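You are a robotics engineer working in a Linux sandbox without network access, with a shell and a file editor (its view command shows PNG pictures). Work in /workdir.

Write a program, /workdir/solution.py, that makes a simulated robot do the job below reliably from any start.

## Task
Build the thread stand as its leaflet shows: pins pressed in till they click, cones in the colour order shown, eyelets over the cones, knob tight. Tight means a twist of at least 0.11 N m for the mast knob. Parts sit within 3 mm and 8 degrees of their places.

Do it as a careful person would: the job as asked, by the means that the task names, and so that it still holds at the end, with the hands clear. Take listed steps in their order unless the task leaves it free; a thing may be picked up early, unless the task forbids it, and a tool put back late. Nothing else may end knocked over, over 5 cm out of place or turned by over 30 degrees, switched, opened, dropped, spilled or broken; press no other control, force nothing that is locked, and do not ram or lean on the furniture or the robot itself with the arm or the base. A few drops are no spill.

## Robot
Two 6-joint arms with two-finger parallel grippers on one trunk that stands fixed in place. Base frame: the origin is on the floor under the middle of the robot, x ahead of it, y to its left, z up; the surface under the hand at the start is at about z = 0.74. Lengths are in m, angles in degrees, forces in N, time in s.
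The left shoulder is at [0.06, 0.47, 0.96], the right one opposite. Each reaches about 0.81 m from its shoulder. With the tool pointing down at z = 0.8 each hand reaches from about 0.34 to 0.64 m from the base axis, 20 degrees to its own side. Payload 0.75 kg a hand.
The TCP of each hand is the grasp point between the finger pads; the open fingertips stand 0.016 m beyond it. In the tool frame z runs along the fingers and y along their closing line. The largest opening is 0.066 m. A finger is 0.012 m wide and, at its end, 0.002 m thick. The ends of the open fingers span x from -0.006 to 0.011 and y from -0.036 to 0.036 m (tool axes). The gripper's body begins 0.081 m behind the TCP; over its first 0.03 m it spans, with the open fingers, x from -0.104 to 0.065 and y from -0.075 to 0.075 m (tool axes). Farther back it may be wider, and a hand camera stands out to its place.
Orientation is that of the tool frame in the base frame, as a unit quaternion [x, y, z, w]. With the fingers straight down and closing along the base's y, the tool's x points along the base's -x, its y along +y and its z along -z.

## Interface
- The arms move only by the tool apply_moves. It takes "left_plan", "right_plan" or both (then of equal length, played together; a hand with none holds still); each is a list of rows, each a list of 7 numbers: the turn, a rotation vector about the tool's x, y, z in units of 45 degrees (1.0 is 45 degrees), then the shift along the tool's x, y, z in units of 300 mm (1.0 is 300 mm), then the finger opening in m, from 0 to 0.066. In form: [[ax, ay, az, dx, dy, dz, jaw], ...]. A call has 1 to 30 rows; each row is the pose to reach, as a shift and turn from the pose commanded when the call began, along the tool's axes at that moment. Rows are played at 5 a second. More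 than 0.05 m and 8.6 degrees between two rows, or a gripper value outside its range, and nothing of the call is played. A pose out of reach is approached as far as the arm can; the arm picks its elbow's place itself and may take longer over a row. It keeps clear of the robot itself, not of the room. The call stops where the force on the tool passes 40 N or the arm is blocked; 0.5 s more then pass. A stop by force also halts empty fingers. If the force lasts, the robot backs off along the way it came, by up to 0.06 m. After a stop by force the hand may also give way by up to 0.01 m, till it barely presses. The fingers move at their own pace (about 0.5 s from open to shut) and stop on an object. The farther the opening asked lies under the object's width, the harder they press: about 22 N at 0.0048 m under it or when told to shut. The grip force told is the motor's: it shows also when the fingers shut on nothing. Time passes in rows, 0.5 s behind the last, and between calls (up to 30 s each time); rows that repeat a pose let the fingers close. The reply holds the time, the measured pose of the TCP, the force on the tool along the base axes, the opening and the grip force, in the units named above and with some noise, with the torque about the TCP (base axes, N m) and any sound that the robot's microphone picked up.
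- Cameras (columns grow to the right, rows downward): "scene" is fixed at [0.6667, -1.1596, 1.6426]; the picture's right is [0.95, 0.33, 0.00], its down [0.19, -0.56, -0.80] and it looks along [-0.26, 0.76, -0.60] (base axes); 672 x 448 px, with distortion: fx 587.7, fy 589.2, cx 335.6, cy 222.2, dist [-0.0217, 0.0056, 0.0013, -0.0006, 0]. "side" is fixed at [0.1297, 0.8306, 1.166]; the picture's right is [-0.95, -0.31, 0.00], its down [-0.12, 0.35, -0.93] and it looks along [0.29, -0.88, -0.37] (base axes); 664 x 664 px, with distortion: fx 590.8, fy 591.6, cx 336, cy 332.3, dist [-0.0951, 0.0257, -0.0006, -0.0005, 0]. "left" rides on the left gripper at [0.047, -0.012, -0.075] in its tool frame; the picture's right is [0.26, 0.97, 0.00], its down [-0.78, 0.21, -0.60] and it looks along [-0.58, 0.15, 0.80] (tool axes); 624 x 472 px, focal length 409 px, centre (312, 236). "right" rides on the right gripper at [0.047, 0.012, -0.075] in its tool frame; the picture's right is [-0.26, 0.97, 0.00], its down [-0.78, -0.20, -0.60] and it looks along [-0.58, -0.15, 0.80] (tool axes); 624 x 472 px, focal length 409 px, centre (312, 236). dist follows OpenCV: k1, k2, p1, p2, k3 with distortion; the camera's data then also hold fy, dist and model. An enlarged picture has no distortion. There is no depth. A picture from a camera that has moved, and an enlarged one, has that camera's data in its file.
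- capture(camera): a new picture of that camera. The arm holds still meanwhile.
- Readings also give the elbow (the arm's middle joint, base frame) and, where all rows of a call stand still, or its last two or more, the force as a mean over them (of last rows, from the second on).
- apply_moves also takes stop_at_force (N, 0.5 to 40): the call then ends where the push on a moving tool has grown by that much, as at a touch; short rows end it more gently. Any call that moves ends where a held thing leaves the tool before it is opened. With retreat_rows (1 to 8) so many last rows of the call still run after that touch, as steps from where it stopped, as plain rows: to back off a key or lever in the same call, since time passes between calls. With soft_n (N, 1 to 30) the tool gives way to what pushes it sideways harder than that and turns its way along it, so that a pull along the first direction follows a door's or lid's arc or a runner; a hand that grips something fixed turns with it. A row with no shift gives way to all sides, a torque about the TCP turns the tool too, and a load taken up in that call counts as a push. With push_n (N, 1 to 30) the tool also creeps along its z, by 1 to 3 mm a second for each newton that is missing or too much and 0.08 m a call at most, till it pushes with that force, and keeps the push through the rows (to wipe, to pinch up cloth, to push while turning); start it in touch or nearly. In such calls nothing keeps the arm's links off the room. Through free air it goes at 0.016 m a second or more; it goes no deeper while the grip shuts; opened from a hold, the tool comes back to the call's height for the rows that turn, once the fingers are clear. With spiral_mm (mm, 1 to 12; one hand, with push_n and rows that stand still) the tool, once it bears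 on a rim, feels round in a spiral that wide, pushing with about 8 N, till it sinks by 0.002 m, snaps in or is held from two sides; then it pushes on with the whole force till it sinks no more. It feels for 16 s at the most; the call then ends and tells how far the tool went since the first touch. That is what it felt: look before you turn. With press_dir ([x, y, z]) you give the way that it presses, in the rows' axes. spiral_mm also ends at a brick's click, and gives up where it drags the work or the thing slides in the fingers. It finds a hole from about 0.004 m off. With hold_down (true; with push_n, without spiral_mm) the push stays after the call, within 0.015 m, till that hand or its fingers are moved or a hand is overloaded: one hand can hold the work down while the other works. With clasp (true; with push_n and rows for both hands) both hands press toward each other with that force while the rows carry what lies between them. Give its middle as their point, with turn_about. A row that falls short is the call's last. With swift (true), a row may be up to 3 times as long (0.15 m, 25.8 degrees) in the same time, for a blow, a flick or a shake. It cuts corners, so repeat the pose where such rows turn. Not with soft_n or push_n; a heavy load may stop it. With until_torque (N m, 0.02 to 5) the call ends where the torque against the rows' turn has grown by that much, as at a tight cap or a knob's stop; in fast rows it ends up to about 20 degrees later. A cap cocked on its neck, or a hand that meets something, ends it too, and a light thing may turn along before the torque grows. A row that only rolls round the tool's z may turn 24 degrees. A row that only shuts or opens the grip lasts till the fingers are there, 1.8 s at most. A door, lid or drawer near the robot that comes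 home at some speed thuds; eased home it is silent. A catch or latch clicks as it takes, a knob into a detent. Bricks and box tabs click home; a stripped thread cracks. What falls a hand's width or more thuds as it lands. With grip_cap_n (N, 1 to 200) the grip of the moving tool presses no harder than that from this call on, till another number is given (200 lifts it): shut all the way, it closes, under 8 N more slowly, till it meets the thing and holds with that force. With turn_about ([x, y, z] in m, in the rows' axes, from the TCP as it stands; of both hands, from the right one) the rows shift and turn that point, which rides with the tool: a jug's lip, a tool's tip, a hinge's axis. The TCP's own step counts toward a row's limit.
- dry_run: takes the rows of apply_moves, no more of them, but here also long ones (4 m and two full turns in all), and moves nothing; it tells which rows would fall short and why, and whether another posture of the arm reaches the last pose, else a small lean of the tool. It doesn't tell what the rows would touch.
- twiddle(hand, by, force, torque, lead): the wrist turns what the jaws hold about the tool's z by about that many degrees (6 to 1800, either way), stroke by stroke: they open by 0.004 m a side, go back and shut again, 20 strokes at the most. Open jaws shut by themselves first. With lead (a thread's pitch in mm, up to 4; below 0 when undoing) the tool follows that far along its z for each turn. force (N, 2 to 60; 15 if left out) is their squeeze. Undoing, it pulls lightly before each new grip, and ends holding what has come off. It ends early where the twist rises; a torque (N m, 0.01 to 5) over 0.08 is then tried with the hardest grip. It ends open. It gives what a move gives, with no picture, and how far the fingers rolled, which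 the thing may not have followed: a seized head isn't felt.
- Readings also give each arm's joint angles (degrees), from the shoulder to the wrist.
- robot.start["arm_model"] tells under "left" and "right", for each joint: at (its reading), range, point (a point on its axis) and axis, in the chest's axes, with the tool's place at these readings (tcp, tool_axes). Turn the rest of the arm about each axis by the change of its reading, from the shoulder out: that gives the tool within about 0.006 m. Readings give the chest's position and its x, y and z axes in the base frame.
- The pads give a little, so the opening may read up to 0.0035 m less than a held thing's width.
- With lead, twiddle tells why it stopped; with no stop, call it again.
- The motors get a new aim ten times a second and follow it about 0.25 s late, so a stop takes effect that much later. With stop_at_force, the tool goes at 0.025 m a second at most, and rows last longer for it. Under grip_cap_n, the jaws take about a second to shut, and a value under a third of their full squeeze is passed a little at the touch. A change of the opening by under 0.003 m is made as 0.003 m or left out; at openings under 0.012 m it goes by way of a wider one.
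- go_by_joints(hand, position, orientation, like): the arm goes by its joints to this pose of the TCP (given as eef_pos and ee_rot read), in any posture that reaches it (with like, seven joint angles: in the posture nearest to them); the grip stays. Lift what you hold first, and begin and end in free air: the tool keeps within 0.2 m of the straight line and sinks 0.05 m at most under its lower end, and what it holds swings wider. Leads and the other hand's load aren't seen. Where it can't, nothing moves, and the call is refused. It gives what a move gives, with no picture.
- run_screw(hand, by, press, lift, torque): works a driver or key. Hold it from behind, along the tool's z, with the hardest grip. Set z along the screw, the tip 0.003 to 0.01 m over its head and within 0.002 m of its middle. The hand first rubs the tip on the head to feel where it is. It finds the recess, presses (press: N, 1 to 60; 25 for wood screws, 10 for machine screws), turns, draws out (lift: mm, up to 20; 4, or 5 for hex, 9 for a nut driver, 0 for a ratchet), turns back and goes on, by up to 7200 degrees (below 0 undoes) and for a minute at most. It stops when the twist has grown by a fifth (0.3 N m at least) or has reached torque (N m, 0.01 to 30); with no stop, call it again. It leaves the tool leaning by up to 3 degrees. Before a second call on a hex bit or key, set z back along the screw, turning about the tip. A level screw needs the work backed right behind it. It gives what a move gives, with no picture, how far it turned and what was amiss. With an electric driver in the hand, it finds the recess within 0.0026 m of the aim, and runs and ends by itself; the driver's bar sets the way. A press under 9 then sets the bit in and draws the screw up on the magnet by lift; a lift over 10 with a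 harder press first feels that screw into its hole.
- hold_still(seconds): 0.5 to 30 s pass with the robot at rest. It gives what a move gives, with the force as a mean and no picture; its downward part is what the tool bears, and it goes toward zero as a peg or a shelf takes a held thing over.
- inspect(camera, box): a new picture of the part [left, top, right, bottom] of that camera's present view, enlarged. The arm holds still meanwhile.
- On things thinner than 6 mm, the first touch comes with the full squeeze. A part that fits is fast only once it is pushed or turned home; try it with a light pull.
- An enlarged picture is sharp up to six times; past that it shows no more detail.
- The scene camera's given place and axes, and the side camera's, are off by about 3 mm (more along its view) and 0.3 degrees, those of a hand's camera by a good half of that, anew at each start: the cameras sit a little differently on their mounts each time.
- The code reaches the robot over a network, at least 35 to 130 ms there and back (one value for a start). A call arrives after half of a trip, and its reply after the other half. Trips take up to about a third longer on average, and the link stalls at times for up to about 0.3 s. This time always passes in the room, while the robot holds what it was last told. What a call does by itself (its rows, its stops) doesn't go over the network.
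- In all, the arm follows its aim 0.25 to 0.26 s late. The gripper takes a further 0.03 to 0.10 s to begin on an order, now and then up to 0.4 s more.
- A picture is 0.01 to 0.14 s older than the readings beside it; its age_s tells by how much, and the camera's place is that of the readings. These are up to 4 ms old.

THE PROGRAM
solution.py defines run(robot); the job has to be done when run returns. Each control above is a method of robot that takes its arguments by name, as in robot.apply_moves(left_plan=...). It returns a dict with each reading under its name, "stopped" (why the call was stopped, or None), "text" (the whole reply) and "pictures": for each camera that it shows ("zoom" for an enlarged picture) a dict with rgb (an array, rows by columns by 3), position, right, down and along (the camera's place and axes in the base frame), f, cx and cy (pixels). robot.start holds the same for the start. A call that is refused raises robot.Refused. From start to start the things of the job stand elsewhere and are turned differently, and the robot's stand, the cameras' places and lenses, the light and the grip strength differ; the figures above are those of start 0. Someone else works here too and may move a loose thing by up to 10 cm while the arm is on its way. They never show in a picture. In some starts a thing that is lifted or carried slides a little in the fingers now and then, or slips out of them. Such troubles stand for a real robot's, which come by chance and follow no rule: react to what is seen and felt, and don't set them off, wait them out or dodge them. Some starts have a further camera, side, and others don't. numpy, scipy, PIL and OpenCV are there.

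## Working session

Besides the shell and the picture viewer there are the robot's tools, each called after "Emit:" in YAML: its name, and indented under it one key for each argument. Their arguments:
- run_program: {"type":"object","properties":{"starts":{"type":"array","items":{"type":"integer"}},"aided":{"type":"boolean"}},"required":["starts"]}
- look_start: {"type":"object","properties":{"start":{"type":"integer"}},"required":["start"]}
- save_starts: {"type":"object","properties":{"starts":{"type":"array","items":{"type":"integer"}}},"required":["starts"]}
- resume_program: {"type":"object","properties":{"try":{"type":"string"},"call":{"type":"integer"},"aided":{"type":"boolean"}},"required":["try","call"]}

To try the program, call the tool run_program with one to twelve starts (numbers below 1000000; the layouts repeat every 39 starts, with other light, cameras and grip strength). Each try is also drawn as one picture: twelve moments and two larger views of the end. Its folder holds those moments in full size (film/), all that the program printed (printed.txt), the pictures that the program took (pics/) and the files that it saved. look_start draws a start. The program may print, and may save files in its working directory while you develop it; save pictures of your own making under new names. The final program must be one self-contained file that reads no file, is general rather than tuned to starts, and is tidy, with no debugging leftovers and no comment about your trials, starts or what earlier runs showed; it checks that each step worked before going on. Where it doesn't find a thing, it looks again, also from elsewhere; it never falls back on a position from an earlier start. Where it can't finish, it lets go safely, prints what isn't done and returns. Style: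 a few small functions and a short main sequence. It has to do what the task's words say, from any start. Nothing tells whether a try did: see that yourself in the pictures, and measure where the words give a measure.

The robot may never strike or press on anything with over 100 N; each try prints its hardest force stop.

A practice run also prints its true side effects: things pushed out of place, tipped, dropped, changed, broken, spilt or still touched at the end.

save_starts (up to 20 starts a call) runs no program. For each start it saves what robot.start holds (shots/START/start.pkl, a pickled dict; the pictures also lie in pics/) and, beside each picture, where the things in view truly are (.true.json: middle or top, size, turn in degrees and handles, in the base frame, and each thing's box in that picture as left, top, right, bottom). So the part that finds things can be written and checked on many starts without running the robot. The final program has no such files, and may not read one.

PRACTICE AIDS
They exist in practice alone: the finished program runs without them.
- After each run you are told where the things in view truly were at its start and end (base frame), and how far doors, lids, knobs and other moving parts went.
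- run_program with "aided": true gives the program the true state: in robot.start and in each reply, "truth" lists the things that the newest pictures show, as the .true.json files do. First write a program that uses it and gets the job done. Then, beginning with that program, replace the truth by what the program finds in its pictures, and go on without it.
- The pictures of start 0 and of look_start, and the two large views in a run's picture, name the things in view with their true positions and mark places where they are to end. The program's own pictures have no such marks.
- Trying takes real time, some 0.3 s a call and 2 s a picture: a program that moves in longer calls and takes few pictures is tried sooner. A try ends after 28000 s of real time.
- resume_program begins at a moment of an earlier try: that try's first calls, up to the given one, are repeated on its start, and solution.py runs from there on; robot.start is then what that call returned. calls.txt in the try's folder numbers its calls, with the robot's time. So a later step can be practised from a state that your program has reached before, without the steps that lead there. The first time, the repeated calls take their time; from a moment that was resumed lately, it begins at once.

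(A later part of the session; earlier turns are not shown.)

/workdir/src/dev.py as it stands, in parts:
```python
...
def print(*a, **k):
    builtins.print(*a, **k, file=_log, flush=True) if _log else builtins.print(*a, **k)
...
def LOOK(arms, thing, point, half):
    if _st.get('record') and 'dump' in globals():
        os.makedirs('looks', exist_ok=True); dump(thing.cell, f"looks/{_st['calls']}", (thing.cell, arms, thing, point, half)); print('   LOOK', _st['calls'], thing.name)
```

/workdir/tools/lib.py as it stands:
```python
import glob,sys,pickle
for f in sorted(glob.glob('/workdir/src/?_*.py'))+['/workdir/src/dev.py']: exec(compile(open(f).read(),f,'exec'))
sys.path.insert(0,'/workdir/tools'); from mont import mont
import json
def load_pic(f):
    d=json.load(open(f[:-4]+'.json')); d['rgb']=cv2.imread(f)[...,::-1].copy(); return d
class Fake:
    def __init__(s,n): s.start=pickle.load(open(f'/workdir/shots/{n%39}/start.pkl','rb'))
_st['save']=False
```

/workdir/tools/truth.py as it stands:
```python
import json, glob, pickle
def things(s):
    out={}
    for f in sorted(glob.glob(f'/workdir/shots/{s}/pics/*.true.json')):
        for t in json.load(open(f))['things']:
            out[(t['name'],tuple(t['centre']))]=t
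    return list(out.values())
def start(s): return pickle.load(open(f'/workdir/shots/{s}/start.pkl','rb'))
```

```bash
cd /workdir; cat tools/mont.py; python tools/mont.py /tmp/m.png 3 0.8 runs/045_start11/fits/{760,761,762,770,771,772}.jpg; sed -n 1,60p tools/replay.py; cat tools/off.py
```

```text
import sys, cv2, numpy as np
def mont(files, cols, out, scale=1.0, labels=None):
    ims=[cv2.imread(f) if isinstance(f,str) else f for f in files]
    ims=[cv2.resize(i,None,fx=scale,fy=scale,interpolation=cv2.INTER_AREA if scale<1 else cv2.INTER_CUBIC) if scale!=1 else i for i in ims]
    h=max(i.shape[0] for i in ims); w=max(i.shape[1] for i in ims)
    rows=(len(ims)+cols-1)//cols
    M=np.zeros((rows*h,cols*w,3),np.uint8)
    for k,i in enumerate(ims):
        r,c=divmod(k,cols)
        M[r*h:r*h+i.shape[0],c*w:c*w+i.shape[1]]=i
        lab = labels[k] if labels else (files[k][-28:] if isinstance(files[k],str) else str(k))
        cv2.putText(M,lab,(c*w+3,r*h+14),0,0.45,(0,255,255),1,cv2.LINE_AA)
    cv2.imwrite(out,M)
if __name__=='__main__':
    mont(sys.argv[4:],int(sys.argv[2]),sys.argv[1],float(sys.argv[3]))
exec(open('/workdir/tools/off.py').read())
from scipy.optimize import least_squares
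class Replay:
    def __init__(s,run,call): s.files=pic_files(run); s.n=call; s.start=Fake(int(run.split('start')[1])).start
    def pic(s,name): s.n+=1; return {'pictures':{name:load_pic(s.files[s.n])}}
    def capture(s,camera): return s.pic(camera)
    def inspect(s,camera,box): return s.pic('zoom')
def load_look(run,call):
    u=_U(open(f'/workdir/runs/{run}/looks/{call}','rb')); u.robot=Replay(run,call); return u.load()
_locate=locate
def replay(run,call):
    """runs a recorded look again; gives cell, thing, views"""
    global locate
    got=[]
    def locate(thing,views): got.extend(views); return _locate(thing,views)
    c,arms,thing,point,half=load_look(run,call); ok=look(arms,thing,point,half); locate=_locate
    return c,thing,got,ok
def looks(run,name): return [int(l.split()[1]) for l in open(f'/workdir/runs/{run}/log.txt') if l.startswith('   LOOK') and name in l]
def residuals(view,thing,reach=None):
    pose=inv(view.camera())@thing.pose(); place,uv,normal,tint=view.edges(thing,pose)
    scale=norm(carry(pose,place),axis=1)/view.f/MM
    miss,sure=nearest_edges(view,uv,normal,tint,reach or int(max(4,1.5/scale.mean())))
    return place/MM,miss*scale,sure
def profile_fit(cases,knots,top,hole_r=0):
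    """cases: (thing,views). Linear fit of radial changes at knots (mm), of the top's height and the hole's radius, with a free pose per case."""
    rows,rhs,ws=[],[],[]; n=len(knots)+2
    for i,(t,views) in enumerate(cases):
        for v in views:
            pose=inv(v.camera())@t.pose(); place,uv,normal,tint=v.edges(t,pose)
            if len(uv)<12: continue
            scale=norm(carry(pose,place),axis=1)/v.f/MM; miss,sure=nearest_edges(v,uv,normal,tint,int(max(3,1.3/scale.mean())))
            P=place/MM; rad=unit(place*[1,1,0]); inner=norm(P[:,:2],axis=1)<hole_r
            rate=lambda d:((v.pixels(carry(pose,place+1e-5*d))-uv)*normal).sum(1)*100*scale
            A=np.zeros((len(P),n+6*len(cases)))
            for k in range(len(knots)): A[:,k]=rate(rad)*np.interp(P[:,2],knots,np.eye(len(knots))[k])*~inner
            A[:,n-2]=rate(Z+0*rad)*(P[:,2]>top-.1); A[:,n-1]=rate(rad)*inner
            for k in range(3): A[:,n+6*i+k]=rate(np.eye(3)[k]+0*rad); A[:,n+6*i+3+k]=rate(np.cross(np.eye(3)[k],P)*DEG)
            rows.append(A); rhs.append(miss*scale); ws.append(sure/np.hypot(.5*scale,.08))
    A,b,w=map(np.concatenate,(rows,rhs,ws)); x=np.zeros(A.shape[1])
    for s in (1,.6,.3,.2,.2):
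        W=w/(1+((b-A@x)/s)**2); H=(A*W[:,None]).T@(A*W[:,None])+np.eye(len(x))*.3; x=np.linalg.solve(H,(A*W[:,None]).T@(b*W))
    print('dr',dict(zip(knots,x[:n-2].round(2))),'top',x[n-2].round(2),'hole',x[n-1].round(2),'sd',np.sqrt(np.diag(inv(H)))[:n].round(2),'rms',np.median(abs(b-A@x)).round(3))
    print('poses',x[n:].reshape(-1,6)[:,:3].round(1).tolist())
exec(open('/workdir/tools/lib.py').read())
from truth import things as true_things
def offline(run):
    n=int(run.split('start')[-1]); c=Cell(Fake(n)); side={a.side:a for a in c.arms}; c.views=[]
    for f in sorted(glob.glob(f'/workdir/runs/{run}/pics/*.png')):
        h=f.split('_')[-1][:-4]
        if h in side and '/000_' not in f: c.views.append(View(side[h],load_pic(f)))
    for v in c.views: v.other_hand=(np.zeros((1,3)),np.zeros(1))
    c.more=c.views[18:]; c.views=c.views[:18]
    for a in c.arms: calibrate(a,[v for v in c.views if v.arm is a])
    [v.mask_fingers() for v in c.more]
    c.truth=true_things(n); return c
RUNS=[f'016_start{n}' for n in (0,1,3,5,11,12,20,22,23,37)]
zone=lambda p:(p[:,0]>.15)&(p[:,0]<.82)&(abs(p[:,1])<.66)
def paint_of(views,t):
    pts=probes(t.shape,np.eye(4),np.random.default_rng(0)); out=[]
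    for v in views:
        uv=v.pixels(carry(inv(v.camera())@t.pose(),pts)); ok=v.sample(v.clear,uv)>0
        if ok[:24].sum()>12 and ok[24:45].sum()>12:
            f=v.tones(uv); out.append(np.median(f[:24][ok[:24]],0)-np.median(f[24:45][ok[24:45]],0))
    return np.array(out)
def restore(run):
    c=offline(run); o,c.belief.x,c.belief.cov=pickle.load(open(f'/tmp/{run}.c','rb'))
    for t,(p,k) in zip(c.things,o): t.origin,t.parent=p,(None if k is None else c.things[k])
    c.rest.shape=SURROUNDINGS; c.rest.suppose(c.base.pose(),0)
    return c
def overlay(v,things):
    im=v.rgb[...,::-1].copy()
    for t in things:
        for p in v.edges(t,inv(v.camera())@t.pose())[1]: cv2.circle(im,(int(p[0]*16),int(p[1]*16)),10,(0,255,255),-1,cv2.LINE_AA,4)
    return im
def errors(c):
    A,B,N=[],[],[]
    for t in c.truth:
        if t['name'] in('mast','spool pin'): continue
        p=min(((k.point((-28.9,0,0)) if k is c.bar else k.point())[:2] for k in c.things if t['name'].split()[-1]==k.name.split()[-1]),key=lambda p:norm(p-t['centre'][:2])); A.append(p); B.append(t['centre'][:2]); N.append(t['name'].split()[-1][:3])
    A,B=np.array(A)@[1,1j],np.array(B)@[1,1j]; ok=abs(A-B)<.05; a,b=A-A[ok].mean(),B-B[ok].mean(); r=(b*a.conj())[ok].sum(); r/=abs(r)
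    return ' '.join(f'{n}{e:.1f}' for n,e in zip(N,abs(a*r-b)/MM))+f' | turn {np.angle(r)/DEG:.2f}'
RUNS17=[f'017_start{n}' for n in (2,3,4,6,7,8,9,23)]
def store(c,run): pickle.dump(([(t.origin,t.parent and c.things.index(t.parent)) for t in c.things],c.belief.x,c.belief.cov),open(f'/tmp/{run}.c','wb'))
exec(open('/workdir/exp/common.py').read())
def state(path): return load_state(Fake(int(path.split('/')[0].split('start')[1])),path,take=False)
def pic_files(run):
    """call number -> picture file"""
    calls=[int(l.split()[0]) for l in open(f'/workdir/runs/{run}/calls.txt') if l.split()[-1] in('capture','inspect')]
    files=sorted((f for f in glob.glob(f'/workdir/runs/{run}/pics/*.png') if '/000_' not in f),key=lambda f:int(f.split('/')[-1].split('_')[0]))
    return dict(zip(calls[-len(files):],files))
```

View /tmp/m.png

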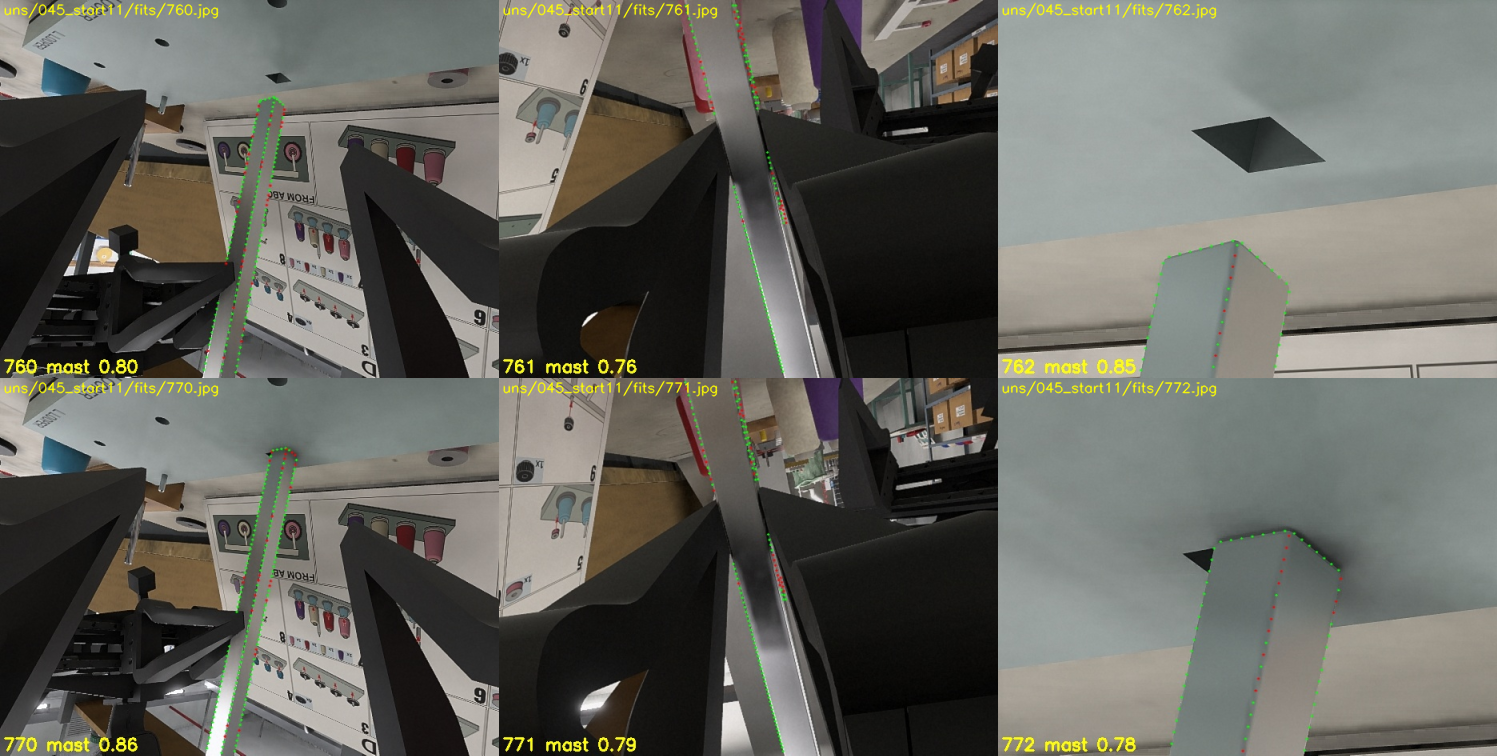

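```bash
cd /workdir; grep -h -E "RESULT pin|PLAN pin|watch" runs/045_start34/log.txt | cut -c1-120; echo; grep -h -E "PLAN pin|watch|STOPPED|Trying" runs/045_start38/log.txt | cut -c1-150; a=$(grep -n "RESULT pin" runs/045_start38/log.txt | sed -n 16p | cut -d: -f1); b=$(grep -n "RESULT pin" runs/045_start38/log.txt | sed -n 17p | cut -d: -f1); sed -n "${a},${b}p" runs/045_start38/log.txt | cut -c1-170 | head -70
```

```text
PLAN pin at [ 541. -211.  744.] right cost 1.1 tilt 37 off 0 goal [  0. -43.   4.]
PLAN pin at [ 536. -110.  743.] left cost 2.5 tilt 62 off 0 goal [  0. 129.   4.]
   watch right merit 0.67 az -85 el 15 dist 0.28
RESULT pin S6 depth 16.7 off [0.2 0.2] plate 0.5 pivot [-0.3 -1.7  0.6] t 23 snap
PLAN pin at [ 537. -158.  744.] right cost 2.9 tilt 62 off 0 goal [ 0. 43.  4.]
   watch left merit 2.02 az 131 el 19 dist 0.26
RESULT pin D depth 6.6 off [ 0.2 -0. ] plate 0.3 pivot [-0.3 -0.3 -0.7] t 14 
RESULT pin P depth 6.1 off [ 0.2 -0.2] plate 0.1 pivot [-0.1  0.   0.4] t 10 
RESULT pin S6 depth 14.8 off [ 0.2 -0.2] plate 0.1 pivot [ 0.9 -0.2  3.9] t 12 
PLAN pin at [443. 189. 899.] right cost 1.8  goal [ 0. 43.  4.]
   watch left merit 2.15 az 160 el 20 dist 0.21
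RESULT pin P depth 0.3 off [2.9 2.7] plate 2.2 pivot [-3.7 -2.2  0. ] t 22 
RESULT pin S6 depth 6.4 off [ 0.1 -0.2] plate 0.4 pivot [ 0.1 -0.4  5.4] t 6 
RESULT pin D depth 6.7 off [-0.1 -0. ] plate 0.1 pivot [0.7 0.6 0.5] t 8 
RESULT pin P depth 7.5 off [-0.  -0.1] plate 0.1 pivot [0.8 0.4 0.4] t 5 
RESULT pin S6 depth 13.7 off [-0.2 -0. ] plate 0.1 pivot [-0.2 -1.1  3.5] t 12 
PLAN pin at [ 540. -210.  744.] right cost 0.9 tilt 37 off 0 goal [  0. -43.   4.]
   watch left merit 1.93 az 135 el 22 dist 0.26
RESULT pin D depth 6.1 off [0.  0.2] plate 0.8 pivot [ 0.5 -0.7  0.4] t 11 
RESULT pin P depth 5.9 off [0.1 0.3] plate 0.2 pivot [ 0.1 -0.2  0.1] t 4 
RESULT pin S6 depth 15.4 off [0.1 0. ] plate 0.2 pivot [-0.5 -1.6  0.1] t 21 
RESULT pin D depth 0.3 off [5.2 2.6] plate 4.4 pivot [1.5 0.8 2. ] t 11 
RESULT pin P depth 0.4 off [ 3.6 10.1] plate 8.0 pivot [-1.  -0.8  2.4] t 7 
RESULT pin S6 depth 17.2 off [-0.1 -0.4] plate 0.3 pivot [ 0.1 -0.8  3.9] t 19 snap
PLAN pin at [ 543. -261.  744.] right cost 0.6 tilt 28 off 0 goal [   0. -129.    4.]
   watch left merit 1.66 az 116 el 19 dist 0.36
RESULT pin D depth 6.6 off [-0.2  0.3] plate 0.2 pivot [ 0.5 -0.5  0.6] t 12 
RESULT pin P depth 6.2 off [-0.2  0.7] plate 0.2 pivot [ 0.2  0.  -1.7] t 8 
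RESULT pin S6 depth 12.1 off [-0.2  0.4] plate 0.3 pivot [-0.3 -1.   2. ] t 6 
RESULT pin D depth 6.7 off [-0.  0.] plate 0.2 pivot [0.2 0.1 1.3] t 9 
RESULT pin P depth 6.1 off [-0.   0.1] plate 0.2 pivot [ 0.   0.  -0.4] t 5 

PLAN pin at [ 585. -281.  744.] right cost 1.5 tilt 46 off 0 goal [  0. -43.   4.]
PLAN pin at [ 595. -131.  744.] right cost 4.7 tilt 37 off 0 relay [  0. -43.   9.]
   watch left merit 2.18 az 103 el 19 dist 0.24
288.6 r STOPPED p [544.4  32.8 801.8]  F [ 0.17 -1.26  6.88] M [-0.17, 0.18, -0.05] gap 0.0065 29.0 stopped in row 3 (right hand): it sank and bears a
PLAN pin at [547.  36. 743.] left cost 0.7 tilt 28 off 0 goal [  0. 129.   4.]
317.6 l STOPPED p [532.5  44.8 801.3]  F [-11.    8.2   2.4] M [0.17, 0.21, -0.04] gap 0.0065 29.2 stopped in row 2 (left hand): the force on the tool
Trying again: the left arm was stopped on its way.
319.4 l STOPPED p [532.   44.9 832.3]  F [-1.6 -0.5 -0.2] M [0.0, -0.05, 0.06] gap 0.0068 28.6 stopped in row 5 (left hand): the force on the tool pas
PLAN pin at [529.  50. 832.] left cost 0.2  goal [  0. 129.   4.]
   watch right merit 2.31 az -110 el 19 dist 0.21
Trying again: the pin does not go in.
PLAN pin at [547. 209. 872.] left cost 0.3  goal [  0. 129.   4.]
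   watch right merit 1.86 az -142 el 22 dist 0.29
602.9 l STOPPED p [544.5 218.8 800.2]  F [-1.32  0.98  7.  ] M [-0.02, -0.11, 0.1] gap 0.0068 28.7 stopped in row 3 (left hand): it sank and bears aga
PLAN pin at [ 594. -182.  744.] right cost 4.4 tilt 37 off 0 relay [  0. -43.   9.]
   watch left merit 2.12 az 124 el 13 dist 0.25
691.3 r STOPPED p [530.4  41.1 801.8]  F [-0.14 -0.73  6.86] M [-0.16, 0.25, 0.04] gap 0.0068 29.0 stopped in row 3 (right hand): it sank and bears ag
PLAN pin at [533.  44. 745.] left cost 0.6 tilt 28 off 0 goal [ 0. 43.  4.]
   watch right merit 1.74 az -92 el 24 dist 0.26
Trying again: the pin does not go in.
PLAN pin at [545. 127. 870.] left cost 0.4  goal [ 0. 43.  4.]
   watch right merit 1.68 az -91 el 18 dist 0.23
Trying again: the pin does not go in.
PLAN pin at [544. 132. 870.] left cost 0.7  goal [ 0. 43.  4.]
   watch right merit 0.96 az -94 el 26 dist 0.27
1322.8 l STOPPED p [534.6 129.5 810.1]  F [-3.2  2.7  1.6] M [-0.02, 0.31, -0.34] gap 0.0068 28.9 stopped in row 3 (left hand): the force on the tool 
1335.7 l STOPPED p [534.  125.  810.6]  F [-4.1  4.1  2.2] M [-0.01, 0.35, -0.36] gap 0.0068 29.4 stopped in row 4 (left hand): the force on the tool 
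Trying again: the pin does not go in.
RESULT pin D depth 1.1 off [ 3.6 -0.6] plate 0.0 pivot [ 0.1 -0.1  2.4] t 8 
   LOOK 622 pin
   fit 1312 r base share 0.03 n 159 w 1.8 d [-1.4 -0.4 -0.1] [-0.   0.   0.3] sd [0.73 0.85 0.34 0.04 0.06 0.24] FAIL
   fit pin not in view
   fit 1313 l base share 0.04 n 118 w 2.4 d [-1.9  0.1 -0.6] [0.  0.1 0.4] sd [0.77 1.1  0.44 0.06 0.06 0.26] FAIL
   fit pin not in view
   fit 1314 r base share 0.11 n 19 w 1.1 d [-0.9  0.   0. ] [0.  0.  0.2] sd [0.6  0.84 0.32 0.04 0.06 0.26] FAIL
   fit pin not in view
   fit base not in view
   fit pin not in view
   fit 1315 r pin share 0.92 n 65 w 0.6 d [-0.4 -0.4  0.9] [-0.2  0.4  0. ] sd [0.12 0.43 0.15 0.62 0.16 1.57] 
   fit 1316 l pin share 0.74 n 45 w 0.9 d [-0.2 -0.1 -0.3] [-0.1  0.  -0. ] sd [0.27 0.07 0.37 0.06 0.12 1.57] 
   fit 1317 r pin share 1.00 n 23 w 0.6 d [-0.  -0.2  0. ] [-0.  0. -0.] sd [0.13 0.63 0.28 0.09 0.1  1.57] 
   fit 1318 l pin share 0.88 n 33 w 0.7 d [-0.1 -0.  -0. ] [-0.  0. -0.] sd [0.23 0.05 0.31 0.06 0.12 1.57] 
   fit 1319 r pin share 0.92 n 65 w 0.2 d [ 0.1 -0.1  0.1] [-0. -0.  0.] sd [0.12 0.38 0.14 0.22 0.11 1.58] 
   fit 1320 l pin share 0.73 n 45 w 0.4 d [-0.1  0.  -0.1] [ 0.  0. -0.] sd [0.26 0.07 0.35 0.06 0.12 1.58] 
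   fit 1321 r pin share 1.00 n 23 w 0.6 d [-0.  -0.2  0. ] [-0.  0. -0.] sd [0.13 0.61 0.27 0.09 0.1  1.58] 
   fit 1322 l pin share 0.91 n 33 w 0.7 d [-0. -0.  0.] [-0. -0.  0.] sd [0.22 0.05 0.3  0.06 0.12 1.58] 
   locate pin [0.92 0.73 1.   0.91] own [-2.1 -0.3  1.9 -0.4  1.3  0.1]
   where pin [-0.3  1.  29.6] lean [0.4 0.3] yaw -11.7 sd [1.06 1.08 0.38] own [-2.1 -0.3  1.9 -0.4  1.3  0.1]
752.3 l settle p [535.2 132.9 821.8] err [-0.   1.4 -1.6] [-0.  0.  0.] F [0.7 0.1 1.6] M [0.1, 0.07, 0.02] gap 0.0068 29.4  {'stops so far': '2, the hardest at 40 N'}
754.1 l settle p [535.2 130.6 823.9] err [-0.  -0.8  0.5] [-0.1 -0.2  0. ] F [ 0.8 -1.6  1.8] M [0.09, 0.06, -0.03] gap 0.0068 28.4  {'stops so far': '2, the hardest at 4
755.4 l lower 7.5 p [537.3 129.5 820. ] err [ 2.1 -2.   7.5] [-0.4 -0.8 -0.2] F [-3.9  1.9  8.7] M [0.1, 0.17, -0.03] gap 0.0068 28.9  {'stops so far': '2, the hardest at
756.4 l lower 7.6 p [537.7 129.8 820.1] err [ 2.5 -1.6  7.6] [-0.4 -0.6  0.1] F [-3.9  3.   6.4] M [-0.09, -0.15, -0.03] gap 0.0068 28.3  {'stops so far': '2, the hardest
757.6 l lower 7.6 p [537.9 129.7 820.1] err [ 2.6 -1.8  7.6] [-0.3 -0.7 -0.1] F [-3.3  3.2  9.1] M [-0.12, -0.02, -0.04] gap 0.0068 29.1  {'stops so far': '2, the hardest
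758.8 l lower 7.4 p [538.  129.8 819.9] err [ 2.8 -1.6  7.4] [-0.5 -0.6  0.2] F [-5.3  3.8 11.5] M [-0.02, 0.06, -0.04] gap 0.0068 28.5  {'stops so far': '2, the hardest 
   LOOK 632 pin
   fit 1323 r base share 0.04 n 155 w 1.0 d [ 1.  -0.1 -0. ] [-0.   0.  -0.3] sd [0.59 0.99 0.34 0.04 0.06 0.33] FAIL
   fit pin not in view
   fit 1324 l base share 0.06 n 102 w 2.2 d [-2.5  0.4 -0.4] [0.  0.  0.5] sd [0.98 0.41 0.44 0.06 0.06 0.36] FAIL
   fit pin not in view
   fit base not in view
   fit pin not in view
   fit base not in view
   fit pin not in view
   fit 1325 r pin share 0.85 n 69 w 0.8 d [-1.5 -0.1 -0.5] [-0.   2.1 -0. ] sd [0.13 0.44 0.18 0.61 0.19 1.72] 
   fit 1326 l pin share 0.60 n 45 w 1.4 d [0.2 0.3 0.3] [-0.  -0.1 -0.1] sd [0.28 0.08 0.35 0.08 0.17 1.72] 
   fit 1327 r pin share 0.91 n 28 w 0.8 d [ 0.  -0.1 -0. ] [ 0.  -0.1  0. ] sd [0.12 0.61 0.31 0.1  0.13 1.71] 
   fit 1328 l pin share 0.77 n 33 w 0.6 d [-0.1  0.   0. ] [-0. -0. -0.] sd [0.24 0.05 0.31 0.07 0.15 1.71] 
   fit 1329 r pin share 0.81 n 69 w 0.6 d [ 0.  -0.4  0.2] [-0.   0.1  0. ] sd [0.12 0.39 0.17 0.23 0.16 1.72] 
   fit 1330 l pin share 0.61 n 45 w 0.5 d [0.  0.1 0.1] [ 0. -0. -0.] sd [0.27 0.08 0.34 0.07 0.17 1.72] 
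   fit 1331 r pin share 0.91 n 28 w 0.7 d [ 0.  -0.1 -0. ] [ 0.  -0.1 -0. ] sd [0.12 0.6  0.3  0.1  0.13 1.72] 
   fit 1332 l pin share 0.80 n 33 w 0.5 d [-0.1  0.   0.1] [-0. -0. -0.] sd [0.23 0.05 0.3  0.06 0.14 1.72] 
   locate pin [0.81 0.61 0.91 0.8 ] own [-2.  -0.   2.2 -0.2  3.2  0.2]
   where pin [ 1.5 -1.4 17.5] lean [1.3 0.2] yaw -12.0 sd [1.47 1.47 0.38] own [-2.  -0.   2.2 -0.2  3.2  0.2]
RESULT pin P depth 0.9 off [ 1.4 -1.5] plate 0.0 pivot [0.1 0.3 1.9] t 10 
```

```bash
cd /workdir; f=runs/045_start5/log.txt; a=$(grep -n "RESULT pin" $f | sed -n 8p | cut -d: -f1); b=$(grep -n "RESULT pin" $f | sed -n 12p | cut -d: -f1); sed -n "${a},${b}p" $f | grep -v -E "pin share|not in view|locate" | cut -c1-150 | head -90
```

```text
RESULT pin S6 depth 14.9 off [0.3 0. ] plate 0.4 pivot [-1.  -1.6  0.4] t 27 
   LOOK 313 pin
   fit 823 l base share 0.31 n 220 w 0.7 d [-0.1  0.   0. ] [-0. -0. -0.] sd [0.25 0.62 0.15 0.03 0.04 0.04] FAIL
   fit 824 r base share 0.23 n 90 w 3.2 d [-0.1 -1.  -1.3] [-0.1  0.1 -0. ] sd [0.39 0.27 0.23 0.05 0.05 0.07] FAIL
   fit 825 l base share 0.14 n 165 w 1.1 d [ 0.  -0.2 -0.2] [ 0.  0. -0.] sd [0.26 0.61 0.12 0.03 0.04 0.04] FAIL
   fit 826 r base share 0.25 n 61 w 3.0 d [-0.1 -0.9 -1.2] [-0.1  0.1 -0. ] sd [0.39 0.27 0.23 0.05 0.05 0.07] FAIL
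   where pin [-5.  -7.1 23.3] lean [4.3 3.8] yaw 47.9 sd [0.22 0.39 0.16] own [-3.7 -0.4 -0.9 -0.5  4.6  0.5]
447.4 r settle p [487.2 109.5 816.1] err [-0.3 -2.5 -2.1] [-0.4  0.6 -0.3] F [-4.4 -8.4  2.1] M [-0.09, 0.05, -0.03] gap 0.0068 21.4  
448.9 r settle p [488.5 112.4 817.4] err [ 1.   0.4 -0.8] [ 0.1 -0.1  0.1] F [-5.8 -8.6  1.7] M [-0.1, 0.02, -0.02] gap 0.0068 21.5  
451.3 r dragged p [485.1 109.2 815.3] err [-1.5 -1.6  0.1] [ 0.6 -0.4  0.2] F [ 5.4  8.3 -2.6] M [-0.1, 0.04, -0.04] gap 0.0068 20.5  
452.7 r lower 8.1 p [487.  112.9 815.3] err [0.4 2.1 8.1] [ 0.7 -0.6  0.5] F [ -6.1 -10.    4.1] M [0.02, -0.01, 0.0] gap 0.0068 20.7  
453.9 r lower 7.9 p [487.5 113.8 815.1] err [0.9 3.  7.9] [ 0.6 -0.7  0.2] F [-3.2 -7.2  6.6] M [-0.09, -0.02, -0.01] gap 0.0068 21.0  
455.1 r lower 7.8 p [487.5 114.  815. ] err [0.9 3.2 7.8] [ 0.6 -1.1  0.6] F [1.5 5.5 8.9] M [-0.12, 0.1, -0.04] gap 0.0068 20.7  
   LOOK 323 pin
   fit 835 l base share 0.42 n 226 w 3.6 d [-2.4 -2.3  0.1] [ 0.  -0.   0.4] sd [0.39 0.89 0.15 0.03 0.04 0.14] 
   fit 836 r base share 0.28 n 78 w 1.1 d [ 0.1 -0.7 -0.4] [-0.   0.   0.1] sd [0.55 0.55 0.32 0.06 0.05 0.15] FAIL
   fit 837 l base share 0.31 n 159 w 3.2 d [ 0.1 -2.3 -0. ] [ 0.  0. -0.] sd [0.35 0.62 0.14 0.03 0.04 0.09] FAIL
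   fit 838 r base share 0.36 n 61 w 1.3 d [ 0.1 -0.8 -0.4] [-0.1  0.   0.1] sd [0.55 0.55 0.32 0.06 0.05 0.15] FAIL
   where pin [ 4.8  5.  18.3] lean [-0.4  1.1] yaw 48.0 sd [0.49 0.83 0.17] own [-3.9 -0.4 -0.8  0.   6.3  0.2]
RESULT pin D depth 0.1 off [4.7 5.1] plate 4.0 pivot [-0.2  0.1  1.7] t 11 
   LOOK 329 pin
   fit 847 l base share 0.37 n 222 w 1.4 d [-0.1 -0.5  0.1] [ 0.  -0.   0.1] sd [0.33 0.8  0.15 0.03 0.04 0.11] FAIL
   fit 848 r base share 0.22 n 74 w 1.4 d [ 0.1 -0.9 -0.4] [-0.  0.  0.] sd [0.52 0.48 0.3  0.06 0.05 0.15] FAIL
   fit 849 l base share 0.32 n 187 w 2.8 d [ 0.3 -2.  -0. ] [0.  0.  0.1] sd [0.25 0.62 0.12 0.02 0.04 0.05] FAIL
   fit 850 r base share 0.29 n 57 w 1.5 d [ 0.1 -1.  -0.4] [-0.1  0.   0.1] sd [0.52 0.48 0.3  0.06 0.05 0.15] FAIL
   where pin [-1.3  0.4 27.3] lean [-0.1  0.2] yaw 48.3 sd [0.48 0.82 0.16] own [-3.3 -0.6 -0.8 -0.   6.2  0.1]
461.3 r settle p [483.5 108.  818.5] err [0.6 0.1 0.3] [0.  0.1 0. ] F [-4.6 -8.2  2.8] M [-0.1, 0.03, -0.04] gap 0.0068 20.7  
462.8 r lower 7.8 p [484.4 109.8 815.1] err [1.5 2.  7.8] [ 0.7 -0.8  0.1] F [-3.2 -7.5  5.8] M [-0.17, 0.07, 0.01] gap 0.0068 20.4  
464.0 r lower 7.7 p [484.  110.3 815. ] err [1.2 2.5 7.7] [ 0.7 -1.1  0.5] F [-0.3  0.5  6.2] M [-0.03, 0.04, -0.02] gap 0.0068 21.1  
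465.2 r lower 7.7 p [484.1 110.4 815. ] err [1.2 2.6 7.7] [ 0.5 -1.   0.4] F [-3.2 -6.1  7.3] M [-0.03, 0.08, -0.01] gap 0.0068 20.9  
466.4 r lower 7.6 p [484.1 110.5 814.9] err [1.3 2.7 7.6] [ 0.4 -1.2  0.5] F [0.3 0.7 9.8] M [-0.13, 0.02, 0.02] gap 0.0068 20.8  
   LOOK 338 pin
   fit 859 l base share 0.47 n 224 w 1.9 d [-1.6 -1.1  0.1] [-0.  -0.   0.1] sd [0.41 0.85 0.15 0.03 0.04 0.15] 
   fit 860 l guide bar share 0.84 n 164 w 2.2 d [ 0.5  0.1 -0.2] [-0. -0.  0.] sd [0.1  0.3  0.14 0.04 0.06 0.05] 
   fit 861 r base share 0.29 n 80 w 1.0 d [ 0.1 -0.4 -0.2] [-0.  -0.   0.1] sd [0.53 0.51 0.29 0.06 0.05 0.16] FAIL
   fit 862 l base share 0.37 n 171 w 1.6 d [-0.1 -0.8 -0. ] [0.  0.  0.1] sd [0.23 0.62 0.12 0.02 0.04 0.04] FAIL
   fit 863 r base share 0.36 n 62 w 1.1 d [ 0.1 -0.5 -0.2] [-0.  -0.   0.1] sd [0.53 0.51 0.29 0.06 0.05 0.16] FAIL
   where pin [ 3.2  4.4 18.2] lean [-0.8  0. ] yaw 48.1 sd [0.53 0.79 0.17] own [-3.4 -0.4 -0.4  0.2  6.8  0.3]
RESULT pin P depth 0.2 off [3.1 4.5] plate 2.0 pivot [-0.1  0.4  0.6] t 8 
   LOOK 344 pin
   fit 872 l base share 0.44 n 225 w 0.8 d [ 0.  -0.3  0.1] [-0. -0.  0.] sd [0.34 0.76 0.15 0.03 0.04 0.12] 
   fit 873 l guide bar share 0.84 n 164 w 1.3 d [ 0.2  0.1 -0. ] [-0. -0.  0.] sd [0.09 0.3  0.14 0.04 0.06 0.04] 
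   fit 874 r base share 0.23 n 74 w 0.8 d [0.  0.4 0.2] [ 0.  -0.   0.1] sd [0.45 0.41 0.26 0.06 0.05 0.13] FAIL
   fit 875 l base share 0.40 n 193 w 1.5 d [-0.  -0.7  0. ] [0.  0.  0.1] sd [0.23 0.59 0.12 0.02 0.03 0.04] FAIL
   fit 876 r base share 0.32 n 56 w 1.0 d [0.  0.3 0.2] [ 0.  -0.   0.1] sd [0.45 0.4  0.26 0.05 0.05 0.12] FAIL
   where pin [-1.2  0.  27.8] lean [-0.5  0.3] yaw 48.5 sd [0.42 0.67 0.16] own [-2.8 -0.3 -0.7  0.2  6.8  0.2]
472.8 r settle p [482.  104.8 818.2] err [-0.1 -1.8 -0.5] [-0.1  0.3 -0.5] F [-4.  -7.3  3. ] M [-0.08, 0.03, -0.02] gap 0.0068 20.6  
474.4 r settle p [482.5 106.2 818.2] err [ 0.4 -0.3 -0.5] [ 0.2  0.2 -0.1] F [-3.8 -7.2  2. ] M [-0.09, 0.05, -0.03] gap 0.0068 21.8  
492.4 r spiral p [484.8 112.5 812.2]  F [-0.83 -1.21  7.9 ] M [-0.09, -0.02, -0.01] gap 0.0068 20.9  {'the right tool went since the first touch': [0.
   LOOK 351 pin
   fit 885 l base share 0.51 n 229 w 2.4 d [-2.5 -0.4  0. ] [-0.  0. -0.] sd [0.39 0.82 0.15 0.02 0.04 0.14] 
   fit 886 l guide bar share 0.80 n 164 w 1.1 d [ 0.1  0.2 -0.2] [-0.  0.  0.] sd [0.09 0.3  0.14 0.04 0.06 0.04] 
   fit 887 r base share 0.27 n 77 w 0.8 d [0.1 0.2 0.2] [ 0.  -0.   0.1] sd [0.53 0.53 0.28 0.06 0.05 0.15] FAIL
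   fit 888 l base share 0.33 n 185 w 2.2 d [0.3 0.2 0.1] [-0.  -0.   0.3] sd [0.27 0.6  0.12 0.02 0.03 0.06] FAIL
   fit 889 r base share 0.30 n 62 w 0.7 d [0.1 0.2 0.1] [ 0.  -0.   0.1] sd [0.53 0.53 0.28 0.06 0.05 0.15] FAIL
   where pin [ 4.5  6.4 18. ] lean [1.6 1.4] yaw 48.4 sd [0.52 0.77 0.17] own [-6.  -0.4 -1.8  0.4 11.3  0.1]
RESULT pin S6 depth 0.4 off [4.4 6.5] plate 2.4 pivot [-3.2 -1.1  4.5] t 22 
   LOOK 357 pin
   fit 898 l base share 0.50 n 226 w 0.8 d [-0.3 -0.1  0. ] [-0. -0. -0.] sd [0.33 0.73 0.14 0.02 0.03 0.12] 
   fit 899 l guide bar share 0.78 n 164 w 1.1 d [ 0.1  0.2 -0. ] [-0.  0.  0.] sd [0.08 0.29 0.13 0.04 0.05 0.04] 
   fit 900 r base share 0.20 n 73 w 0.5 d [0.  0.2 0.2] [ 0. -0.  0.] sd [0.52 0.49 0.27 0.05 0.05 0.13] FAIL
   fit 901 l base share 0.29 n 196 w 2.7 d [-0.3 -1.  -0.2] [0. 0. 0.] sd [0.22 0.58 0.12 0.02 0.03 0.04] FAIL
   fit 902 r base share 0.33 n 56 w 0.7 d [0.  0.2 0.2] [ 0.  -0.   0.1] sd [0.52 0.49 0.27 0.05 0.05 0.13] FAIL
   where pin [-0.9 -0.2 26.9] lean [0.5 0.1] yaw 48.1 sd [0.45 0.65 0.16] own [-5.9 -0.1 -2.2  0.4 11.   0. ]
503.2 r settle p [479.  106.6 814.4] err [-1.   0.6 -0.1] [ 0.  -0.3 -0.1] F [-1.4 -4.8  5.1] M [0.06, -0.01, 0.04] gap 0.0068 20.9  
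512.1 r dragged p [475.9 104.1 811.7] err [-3.3 -0.7  0.2] [ 0.5 -0.3  0.5] F [ 1.8  4.2 -4.4] M [-0.03, 0.03, -0.02] gap 0.0068 21.3  
515.3 r lower 8.1 p [479.7 108.2 811.6] err [0.5 3.5 8.1] [ 0.7 -0.8  0.5] F [-2.5 -4.4  8.9] M [-0.07, 0.1, 0.0] gap 0.0068 21.6  
517.1 r lower 8.0 p [479.9 108.2 811.5] err [0.7 3.5 8. ] [ 0.8 -0.7  0.6] F [-0.2  0.2  8. ] M [0.07, -0.08, -0.02] gap 0.0068 21.3  
518.9 r lower 8.0 p [479.7 108.2 811.5] err [0.6 3.5 8. ] [ 0.4 -0.9  0.8] F [0.5 1.  8.2] M [0.19, -0.04, 0.06] gap 0.0068 21.2  
   LOOK 367 pin
   fit 911 l base share 0.00 n 230 w 6.7 d [-2.1  0.1  0.1] [-0.  -0.   2.1] sd [0.26 0.77 0.14 0.02 0.03 0.09] FAIL
   fit 912 l guide bar share 0.79 n 164 w 1.1 d [0.1 0.1 0. ] [-0.  0. -0.] sd [0.08 0.29 0.13 0.04 0.05 0.04] 
   fit 913 r base share 0.86 n 76 w 5.5 d [-2.6  1.3 -1. ] [-0.1  0.   1.5] sd [0.75 0.59 0.22 0.05 0.05 0.18] 
   fit 914 l base share 0.74 n 180 w 4.1 d [-0.2 -1.5 -0. ] [-0.   0.   0.7] sd [0.23 0.48 0.1  0.02 0.03 0.05] 
   fit 915 r base share 0.95 n 60 w 0.1 d [-0.  0. -0.] [-0.  0. -0.] sd [0.25 0.2  0.12 0.04 0.04 0.07] 
   where pin [ 8.5  3.4 17.9] lean [-0.5 -0.4] yaw 46.8 sd [0.18 0.22 0.16] own [-4.6 -0.3 -2.1  0.1 11.3  0.2]
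RESULT pin D depth 0.5 off [8.3 3.8] plate 6.8 pivot [1.3 0.1 0.3] t 20 
```

```bash
cd /workdir; f=runs/045_start20/log.txt; grep -E "PLAN mast|watch" $f; for k in 7 10 13; do a=$(grep -n "RESULT mast" $f | sed -n ${k}p | cut -d: -f1); b=$(grep -n "RESULT mast" $f | sed -n $((k+1))p | cut -d: -f1); sed -n "$((a+1)),${b}p" $f | grep -v -E "mast share|not in view|locate|LOOK|base share" | cut -c1-130; echo; done
python - <<'E'
import re,glob,numpy as np
R=[]
for f in glob.glob('/workdir/runs/043_start*/log.txt'):
    for l in open(f):
        m=re.match(r'   fit \d+ . (base|rack) share ([\d.]+) n (\d+)',l)
        if m: R.append((m[1]=='base',float(m[2]),int(m[3])))
R=np.array(R)
for b in (1,0):
  for lo,hi in((12,30),(30,60),(60,120),(120,400)):
    s=R[(R[:,0]==b)&(R[:,2]>=lo)&(R[:,2]<hi),1]; print(b,lo,hi,len(s),np.percentile(s,[1,3,10,25,50,90]).round(2))
E
```

```text
PLAN mast at [ 601. -467.  744.] right cost 1.4 tilt 46 off 0 goal [60.  0.  4.]
   watch left merit 1.00 az 102 el 30 dist 0.30
   fit 760 l knob share 0.80 n 69 w 0.8 d [ 0.5  0.2 -0.5] [-0.  0.  0.] sd [0.93 0.43 0.75 0.06 0.06 0.04] 
   where mast [-4.1  6.1 26.9] lean [-0.6 -1. ] yaw -0.7 sd [0.16 0.36 0.21] own [-3.1 -0.7 -7.3  0.4  6.4  0.3]
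464.1 r settle p [529.1   8.5 905.6] err [-3.6  3.9 -6.8] [ 0.1  0.5 -0.1] F [1.8 1.3 0.2] M [-0.02, 0.0, -0.07] gap 0.0112 25.3  
466.0 r settle p [532.2   6.2 914.7] err [-0.6  1.5  2.4] [ 0.2 -0.2 -0.1] F [1.2 1.7 1.6] M [-0.05, 0.07, -0.02] gap 0.0112 25.2 
   fit 771 l knob share 0.82 n 69 w 1.0 d [ 0.5  0.1 -0.5] [-0.  0.  0.] sd [0.96 0.44 0.77 0.06 0.06 0.04] 
   where mast [-1.   2.5 36.5] lean [-7.2  6.7] yaw 0.5 sd [0.15 0.33 0.25] own [-3.4 -0.4 -8.7  0.2  6.4  0.3]
468.9 r settle p [536.7   0.6 899.7] err [-0.6 -0.2  0.3] [-0.1  0.2 -0. ] F [-3.3 -6.7  0.7] M [-0.04, 0.08, -0.06] gap 0.0112 25
469.9 r lower 4.1 p [536.7   1.6 897.5] err [-0.6  0.7  4.1] [0.  0.1 0.3] F [-3.5 -4.8  1.9] M [0.05, 0.05, 0.05] gap 0.0112 25.4
476.0 r lower 8.9 p [548.2  -7.3 899.3] err [-2.4  5.   8.9] [ 0.1 -0.7  0.8] F [-2.3 -2.   4.4] M [-0.07, 0.16, -0.01] gap 0.0112
477.2 r lower 8.9 p [548.4  -7.8 899.3] err [-2.2  4.5  8.9] [ 0.3 -0.7  0.5] F [-3.7 -3.2  7.1] M [-0.07, 0.13, 0.01] gap 0.0112 
478.3 r lower 8.8 p [549.5  -7.7 899.2] err [-1.1  4.6  8.8] [ 0.5 -0.7  0.5] F [0.1 1.4 7.6] M [-0.06, 0.11, 0.03] gap 0.0112 24.
   fit 782 l knob share 0.87 n 69 w 1.3 d [ 1.5  0.7 -1.4] [-0.  0.  0.] sd [0.94 0.43 0.75 0.06 0.06 0.04] 
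   where mast [-0.6  5.7 17.7] lean [ 0.3 -0.7] yaw 0.5 sd [0.17 0.41 0.22] own [-3.1 -0.6 -7.3  0.1  7.4  0.4]
RESULT mast L depth 0.3 off [-0.6  5.7] plate 0.0 pivot [0.3 1.4 1. ] t 12 

   fit 837 l knob share 0.90 n 69 w 0.8 d [ 0.4  0.1 -0.4] [-0.  0.  0.] sd [0.92 0.42 0.74 0.06 0.05 0.04] 
   where mast [-2.3  5.6 30.9] lean [ 0.2 -0.7] yaw 0.9 sd [0.16 0.33 0.21] own [-4.2 -0.7 -8.4 -0.1 12.3 -0.7]
522.4 r settle p [529.2   2.1 906.5] err [-3.5 -2.6 -3.9] [ 0.1  0.7 -0.3] F [-0.6 -0.2  1.7] M [0.0, 0.05, -0.05] gap 0.0112 24.7
524.2 r settle p [531.6   5.1 907.7] err [-1.1  0.5 -2.6] [-0.6 -0.  -0. ] F [-1.3 -1.7  1.2] M [-0.03, 0.03, -0.05] gap 0.0112 25
   fit 848 l knob share 0.91 n 69 w 0.8 d [ 0.7  0.2 -0.6] [-0.  0.  0.] sd [0.92 0.42 0.73 0.06 0.05 0.04] 
   where mast [-1.  -0.4 30.9] lean [-7.1  7.4] yaw 0.5 sd [0.15 0.31 0.21] own [-5.  -0.2 -9.  -0.3 12.2 -0.5]
527.1 r settle p [536.3  -0.  895.9] err [-0.2 -0.6 -1.6] [-0.5  0.1 -0.2] F [-1.8 -3.2  1. ] M [-0.05, 0.08, -0.03] gap 0.0112 24
528.8 r settle p [537.3   0.6 898. ] err [ 0.8 -0.   0.6] [ 0.5 -0.2  0.4] F [1.  1.2 2.1] M [-0.04, 0.08, -0.04] gap 0.0112 24.9 
530.6 r settle p [536.6   1.  898.1] err [0.1 0.3 0.7] [ 0.1 -0.1 -0.2] F [0.5 0.2 0.7] M [-0.08, 0.06, -0.05] gap 0.0112 25.1  
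531.6 r lower 2.8 p [536.1   2.2 894.3] err [-0.3  1.6  2.8] [ 0.1 -0.1  0.4] F [-0.4 -1.5  3.1] M [-0.11, 0.1, -0.03] gap 0.0112 
537.7 r lower 7.7 p [549.9  -7.7 896.2] err [0.3 4.6 7.7] [-0.1 -1.   1. ] F [2.2 5.  4.6] M [0.03, -0.06, 0.12] gap 0.0112 24.9  
538.9 r lower 7.7 p [550.1  -9.3 896.2] err [0.5 3.  7.7] [ 0.1 -1.2  0.6] F [2.8 3.3 7.4] M [0.04, -0.18, 0.12] gap 0.0112 25.2  
540.1 r lower 7.6 p [550.   -9.9 896.1] err [0.5 2.4 7.6] [-0.1 -1.   0.6] F [-1.3 -0.3  7.7] M [0.16, -0.17, -0.05] gap 0.0112 25
   fit 859 l knob share 0.90 n 69 w 0.7 d [ 1.2  0.6 -1.1] [-0.  0.  0.] sd [0.93 0.43 0.74 0.06 0.05 0.04] 
   where mast [-0.2  4.7 17.7] lean [ 0.6 -1.2] yaw 0.4 sd [0.17 0.4  0.22] own [-4.9 -0.5 -8.6 -0.9 13.8  0.6]
RESULT mast L depth 0.3 off [-0.3  4.8] plate 0.1 pivot [0.1 0.4 1.6] t 16 

   fit 914 l knob share 0.86 n 69 w 0.5 d [ 0.2  0.1 -0.2] [-0.  0.  0.] sd [0.93 0.43 0.74 0.06 0.05 0.04] 
   where mast [-4.5  0.2 22.3] lean [ 0.5 -0.4] yaw -0.5 sd [0.16 0.32 0.21] own [ -9.   -0.6 -10.5  -0.5  16.7  -0.2]
603.0 r settle p [531.    2.8 900.9] err [-1.7 -1.2 -3.8] [ 0.2  0.6 -0. ] F [0.8 0.7 1.8] M [-0.11, 0.04, -0.01] gap 0.0112 24.8 
   fit 941 l knob share 0.86 n 69 w 0.7 d [ 0.3  0.1 -0.2] [-0.  0.  0.] sd [0.94 0.43 0.74 0.06 0.05 0.04] 
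   where mast [-3.1 -1.4 29. ] lean [-6.4  6.9] yaw 0.4 sd [0.15 0.3  0.2 ] own [ -9.1  -0.8 -10.7  -0.5  16.7  -0.1]
605.8 r settle p [536.   -0.7 889.5] err [-0.5 -1.4 -3. ] [-0.5  0.2  0.1] F [-4.4 -5.4  0.9] M [-0.06, 0.04, -0.07] gap 0.0112 25
607.6 r settle p [536.3  -0.3 889.4] err [-0.2 -1.  -3.1] [-0.6  0.  -0.1] F [-3.6 -5.2  1.2] M [-0.05, 0.08, -0.09] gap 0.0112 24
609.5 r settle p [534.7   0.3 891.8] err [-1.8 -0.4 -0.7] [ 0.  0. -0.] F [-1.8 -3.4  0.6] M [-0.04, 0.04, -0.03] gap 0.0112 25.3 
611.3 r settle p [537.6   2.7 896.1] err [1.1 2.  3.6] [ 0.5 -0.2  0.2] F [0.4 0.1 1.6] M [-0.05, 0.05, -0.03] gap 0.0112 25.1  
612.5 r lower 2.8 p [535.9   2.1 889.3] err [-0.6  1.3  2.8] [-0.  -0.2  0.3] F [-2.9 -3.9  3.4] M [0.04, 0.11, 0.05] gap 0.0112 2
618.2 r lower 1.5 p [550.  -11.  885.1] err [1.1 0.6 1.5] [ 0.1 -0.2  0.1] F [ 2.5  2.4 -0.1] M [-0.13, 0.1, -0.03] gap 0.0112 24.
   fit 952 l knob share 0.87 n 69 w 0.7 d [ 0.3  0.1 -0.3] [-0.  0.  0.] sd [0.92 0.42 0.73 0.06 0.05 0.04] 
   where mast [ 0.3  0.2 11.5] lean [0.5 0.5] yaw 0.4 sd [0.18 0.58 0.33] own [ -9.   -0.9 -10.3  -0.3  17.4  -0.8]
RESULT mast L depth 6.5 off [0.3 0.2] plate 0.5 pivot [0.1 0.4 0.7] t 15 

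1 12 30 270 [0.   0.   0.01 0.27 0.59 0.93]
1 30 60 525 [0.   0.   0.   0.21 0.57 0.87]
1 60 120 767 [0.   0.   0.19 0.53 0.68 0.87]
1 120 400 861 [0.   0.03 0.11 0.18 0.59 0.85]
0 12 30 21 [0.   0.   0.33 0.5  0.75 1.  ]
0 30 60 26 [0.58 0.59 0.73 0.89 0.96 1.  ]
0 60 120 81 [0.01 0.13 0.76 0.82 0.92 0.99]
0 120 400 71 [0.1  0.11 0.71 0.88 0.93 0.99]
```

```bash
cd /workdir; python - <<'E'
import re,glob,numpy as np
for f in sorted(glob.glob('/workdir/runs/043_start*/log.txt')):
    out='';cur=[]
    for l in open(f):
        if l.startswith('PLAN') or l.startswith('   LOOK'):
            if cur: out+=str(min(9,int(10*np.average([c[0] for c in cur],weights=[c[1] for c in cur])))); cur=[]
            if l.startswith('PLAN'): out+=' '+{'pin':'P','felt':'f','cone':'h','bobbin':'b','mast':'M','guide':'G','knob':'K'}.get(l.split()[1],'C')
        m=re.match(r'   fit \d+ . (base) share ([\d.]+) n (\d+)',l)
        if m: cur.append((float(m[2]),int(m[3])))
    print(f.split('/')[3][4:],out[:230])
E
ls runs/043_start1/ | head -40
```

```text
start1  P8777 P7555657 P88 P8777
start11  b9 P778 P888889 P89988 P888 P787 f888 f9768 f f h8888 h777 h7 h8 h887 b687 M767777867 C878 C666 C6886 C8 C878 G K6
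start14 
start16  b5 K7 P877 P777 P776 P666 f777 f777 f878 f777 h777 h9777 h778 h665 b565 M977 C777 C877 C887 C C8 C785 G K
start20  K6 P56777 P777 P767 P777 f677 f666 f767 f888 h777 h7777 h h866 h863 b66566 M878888878889888 M545546556545545 C665 C434 C6 C444 C7 C776 G K
start23  b4 P867 P78877 P877 P66767 P777 f6777 f777 f f776 f887 h8656 h777 h h545 h767 b466 M M
start28  K8 P767 P9667 P877 P767 P776 f777 f787 f f667 f875 h667 h667 h7 h566 h88776 b7656 M89 M
start36  P777 P877 P777 P887 f775 f565 f677 f655666 h546 h566 h757 h787 b45455 M646 C444 C8544 C111 C C554 G K3
start38  P588877 P85555566655565665555 P55555555554 P3333333342334343444 P4444444556666 P6777 P667 P777 f8888 f777 f8 f887 f667 h9788 h9677 h h b8 b556 M M
start5  P777 P545 P
start8  P77778 P777 P77 P1111111111111111111 P10000000000000000000 P01000000000000011001 P10111111111111111111 P21111111111111111111 P21111111111111111111 P211121111111111111111000000000000101011
start9  P877 P888 P78777 P775 f6878 f8 f878 f8777 f887 h888 h777 h777 h777 b676 M66756667 C666 C443 C445 C C876 G G K
calls.txt
film
film.png
fits
log.txt
looks
mishap593.state
mishap717.state
pics
printed.txt
s0.state
s1.state
see
solution.py
```

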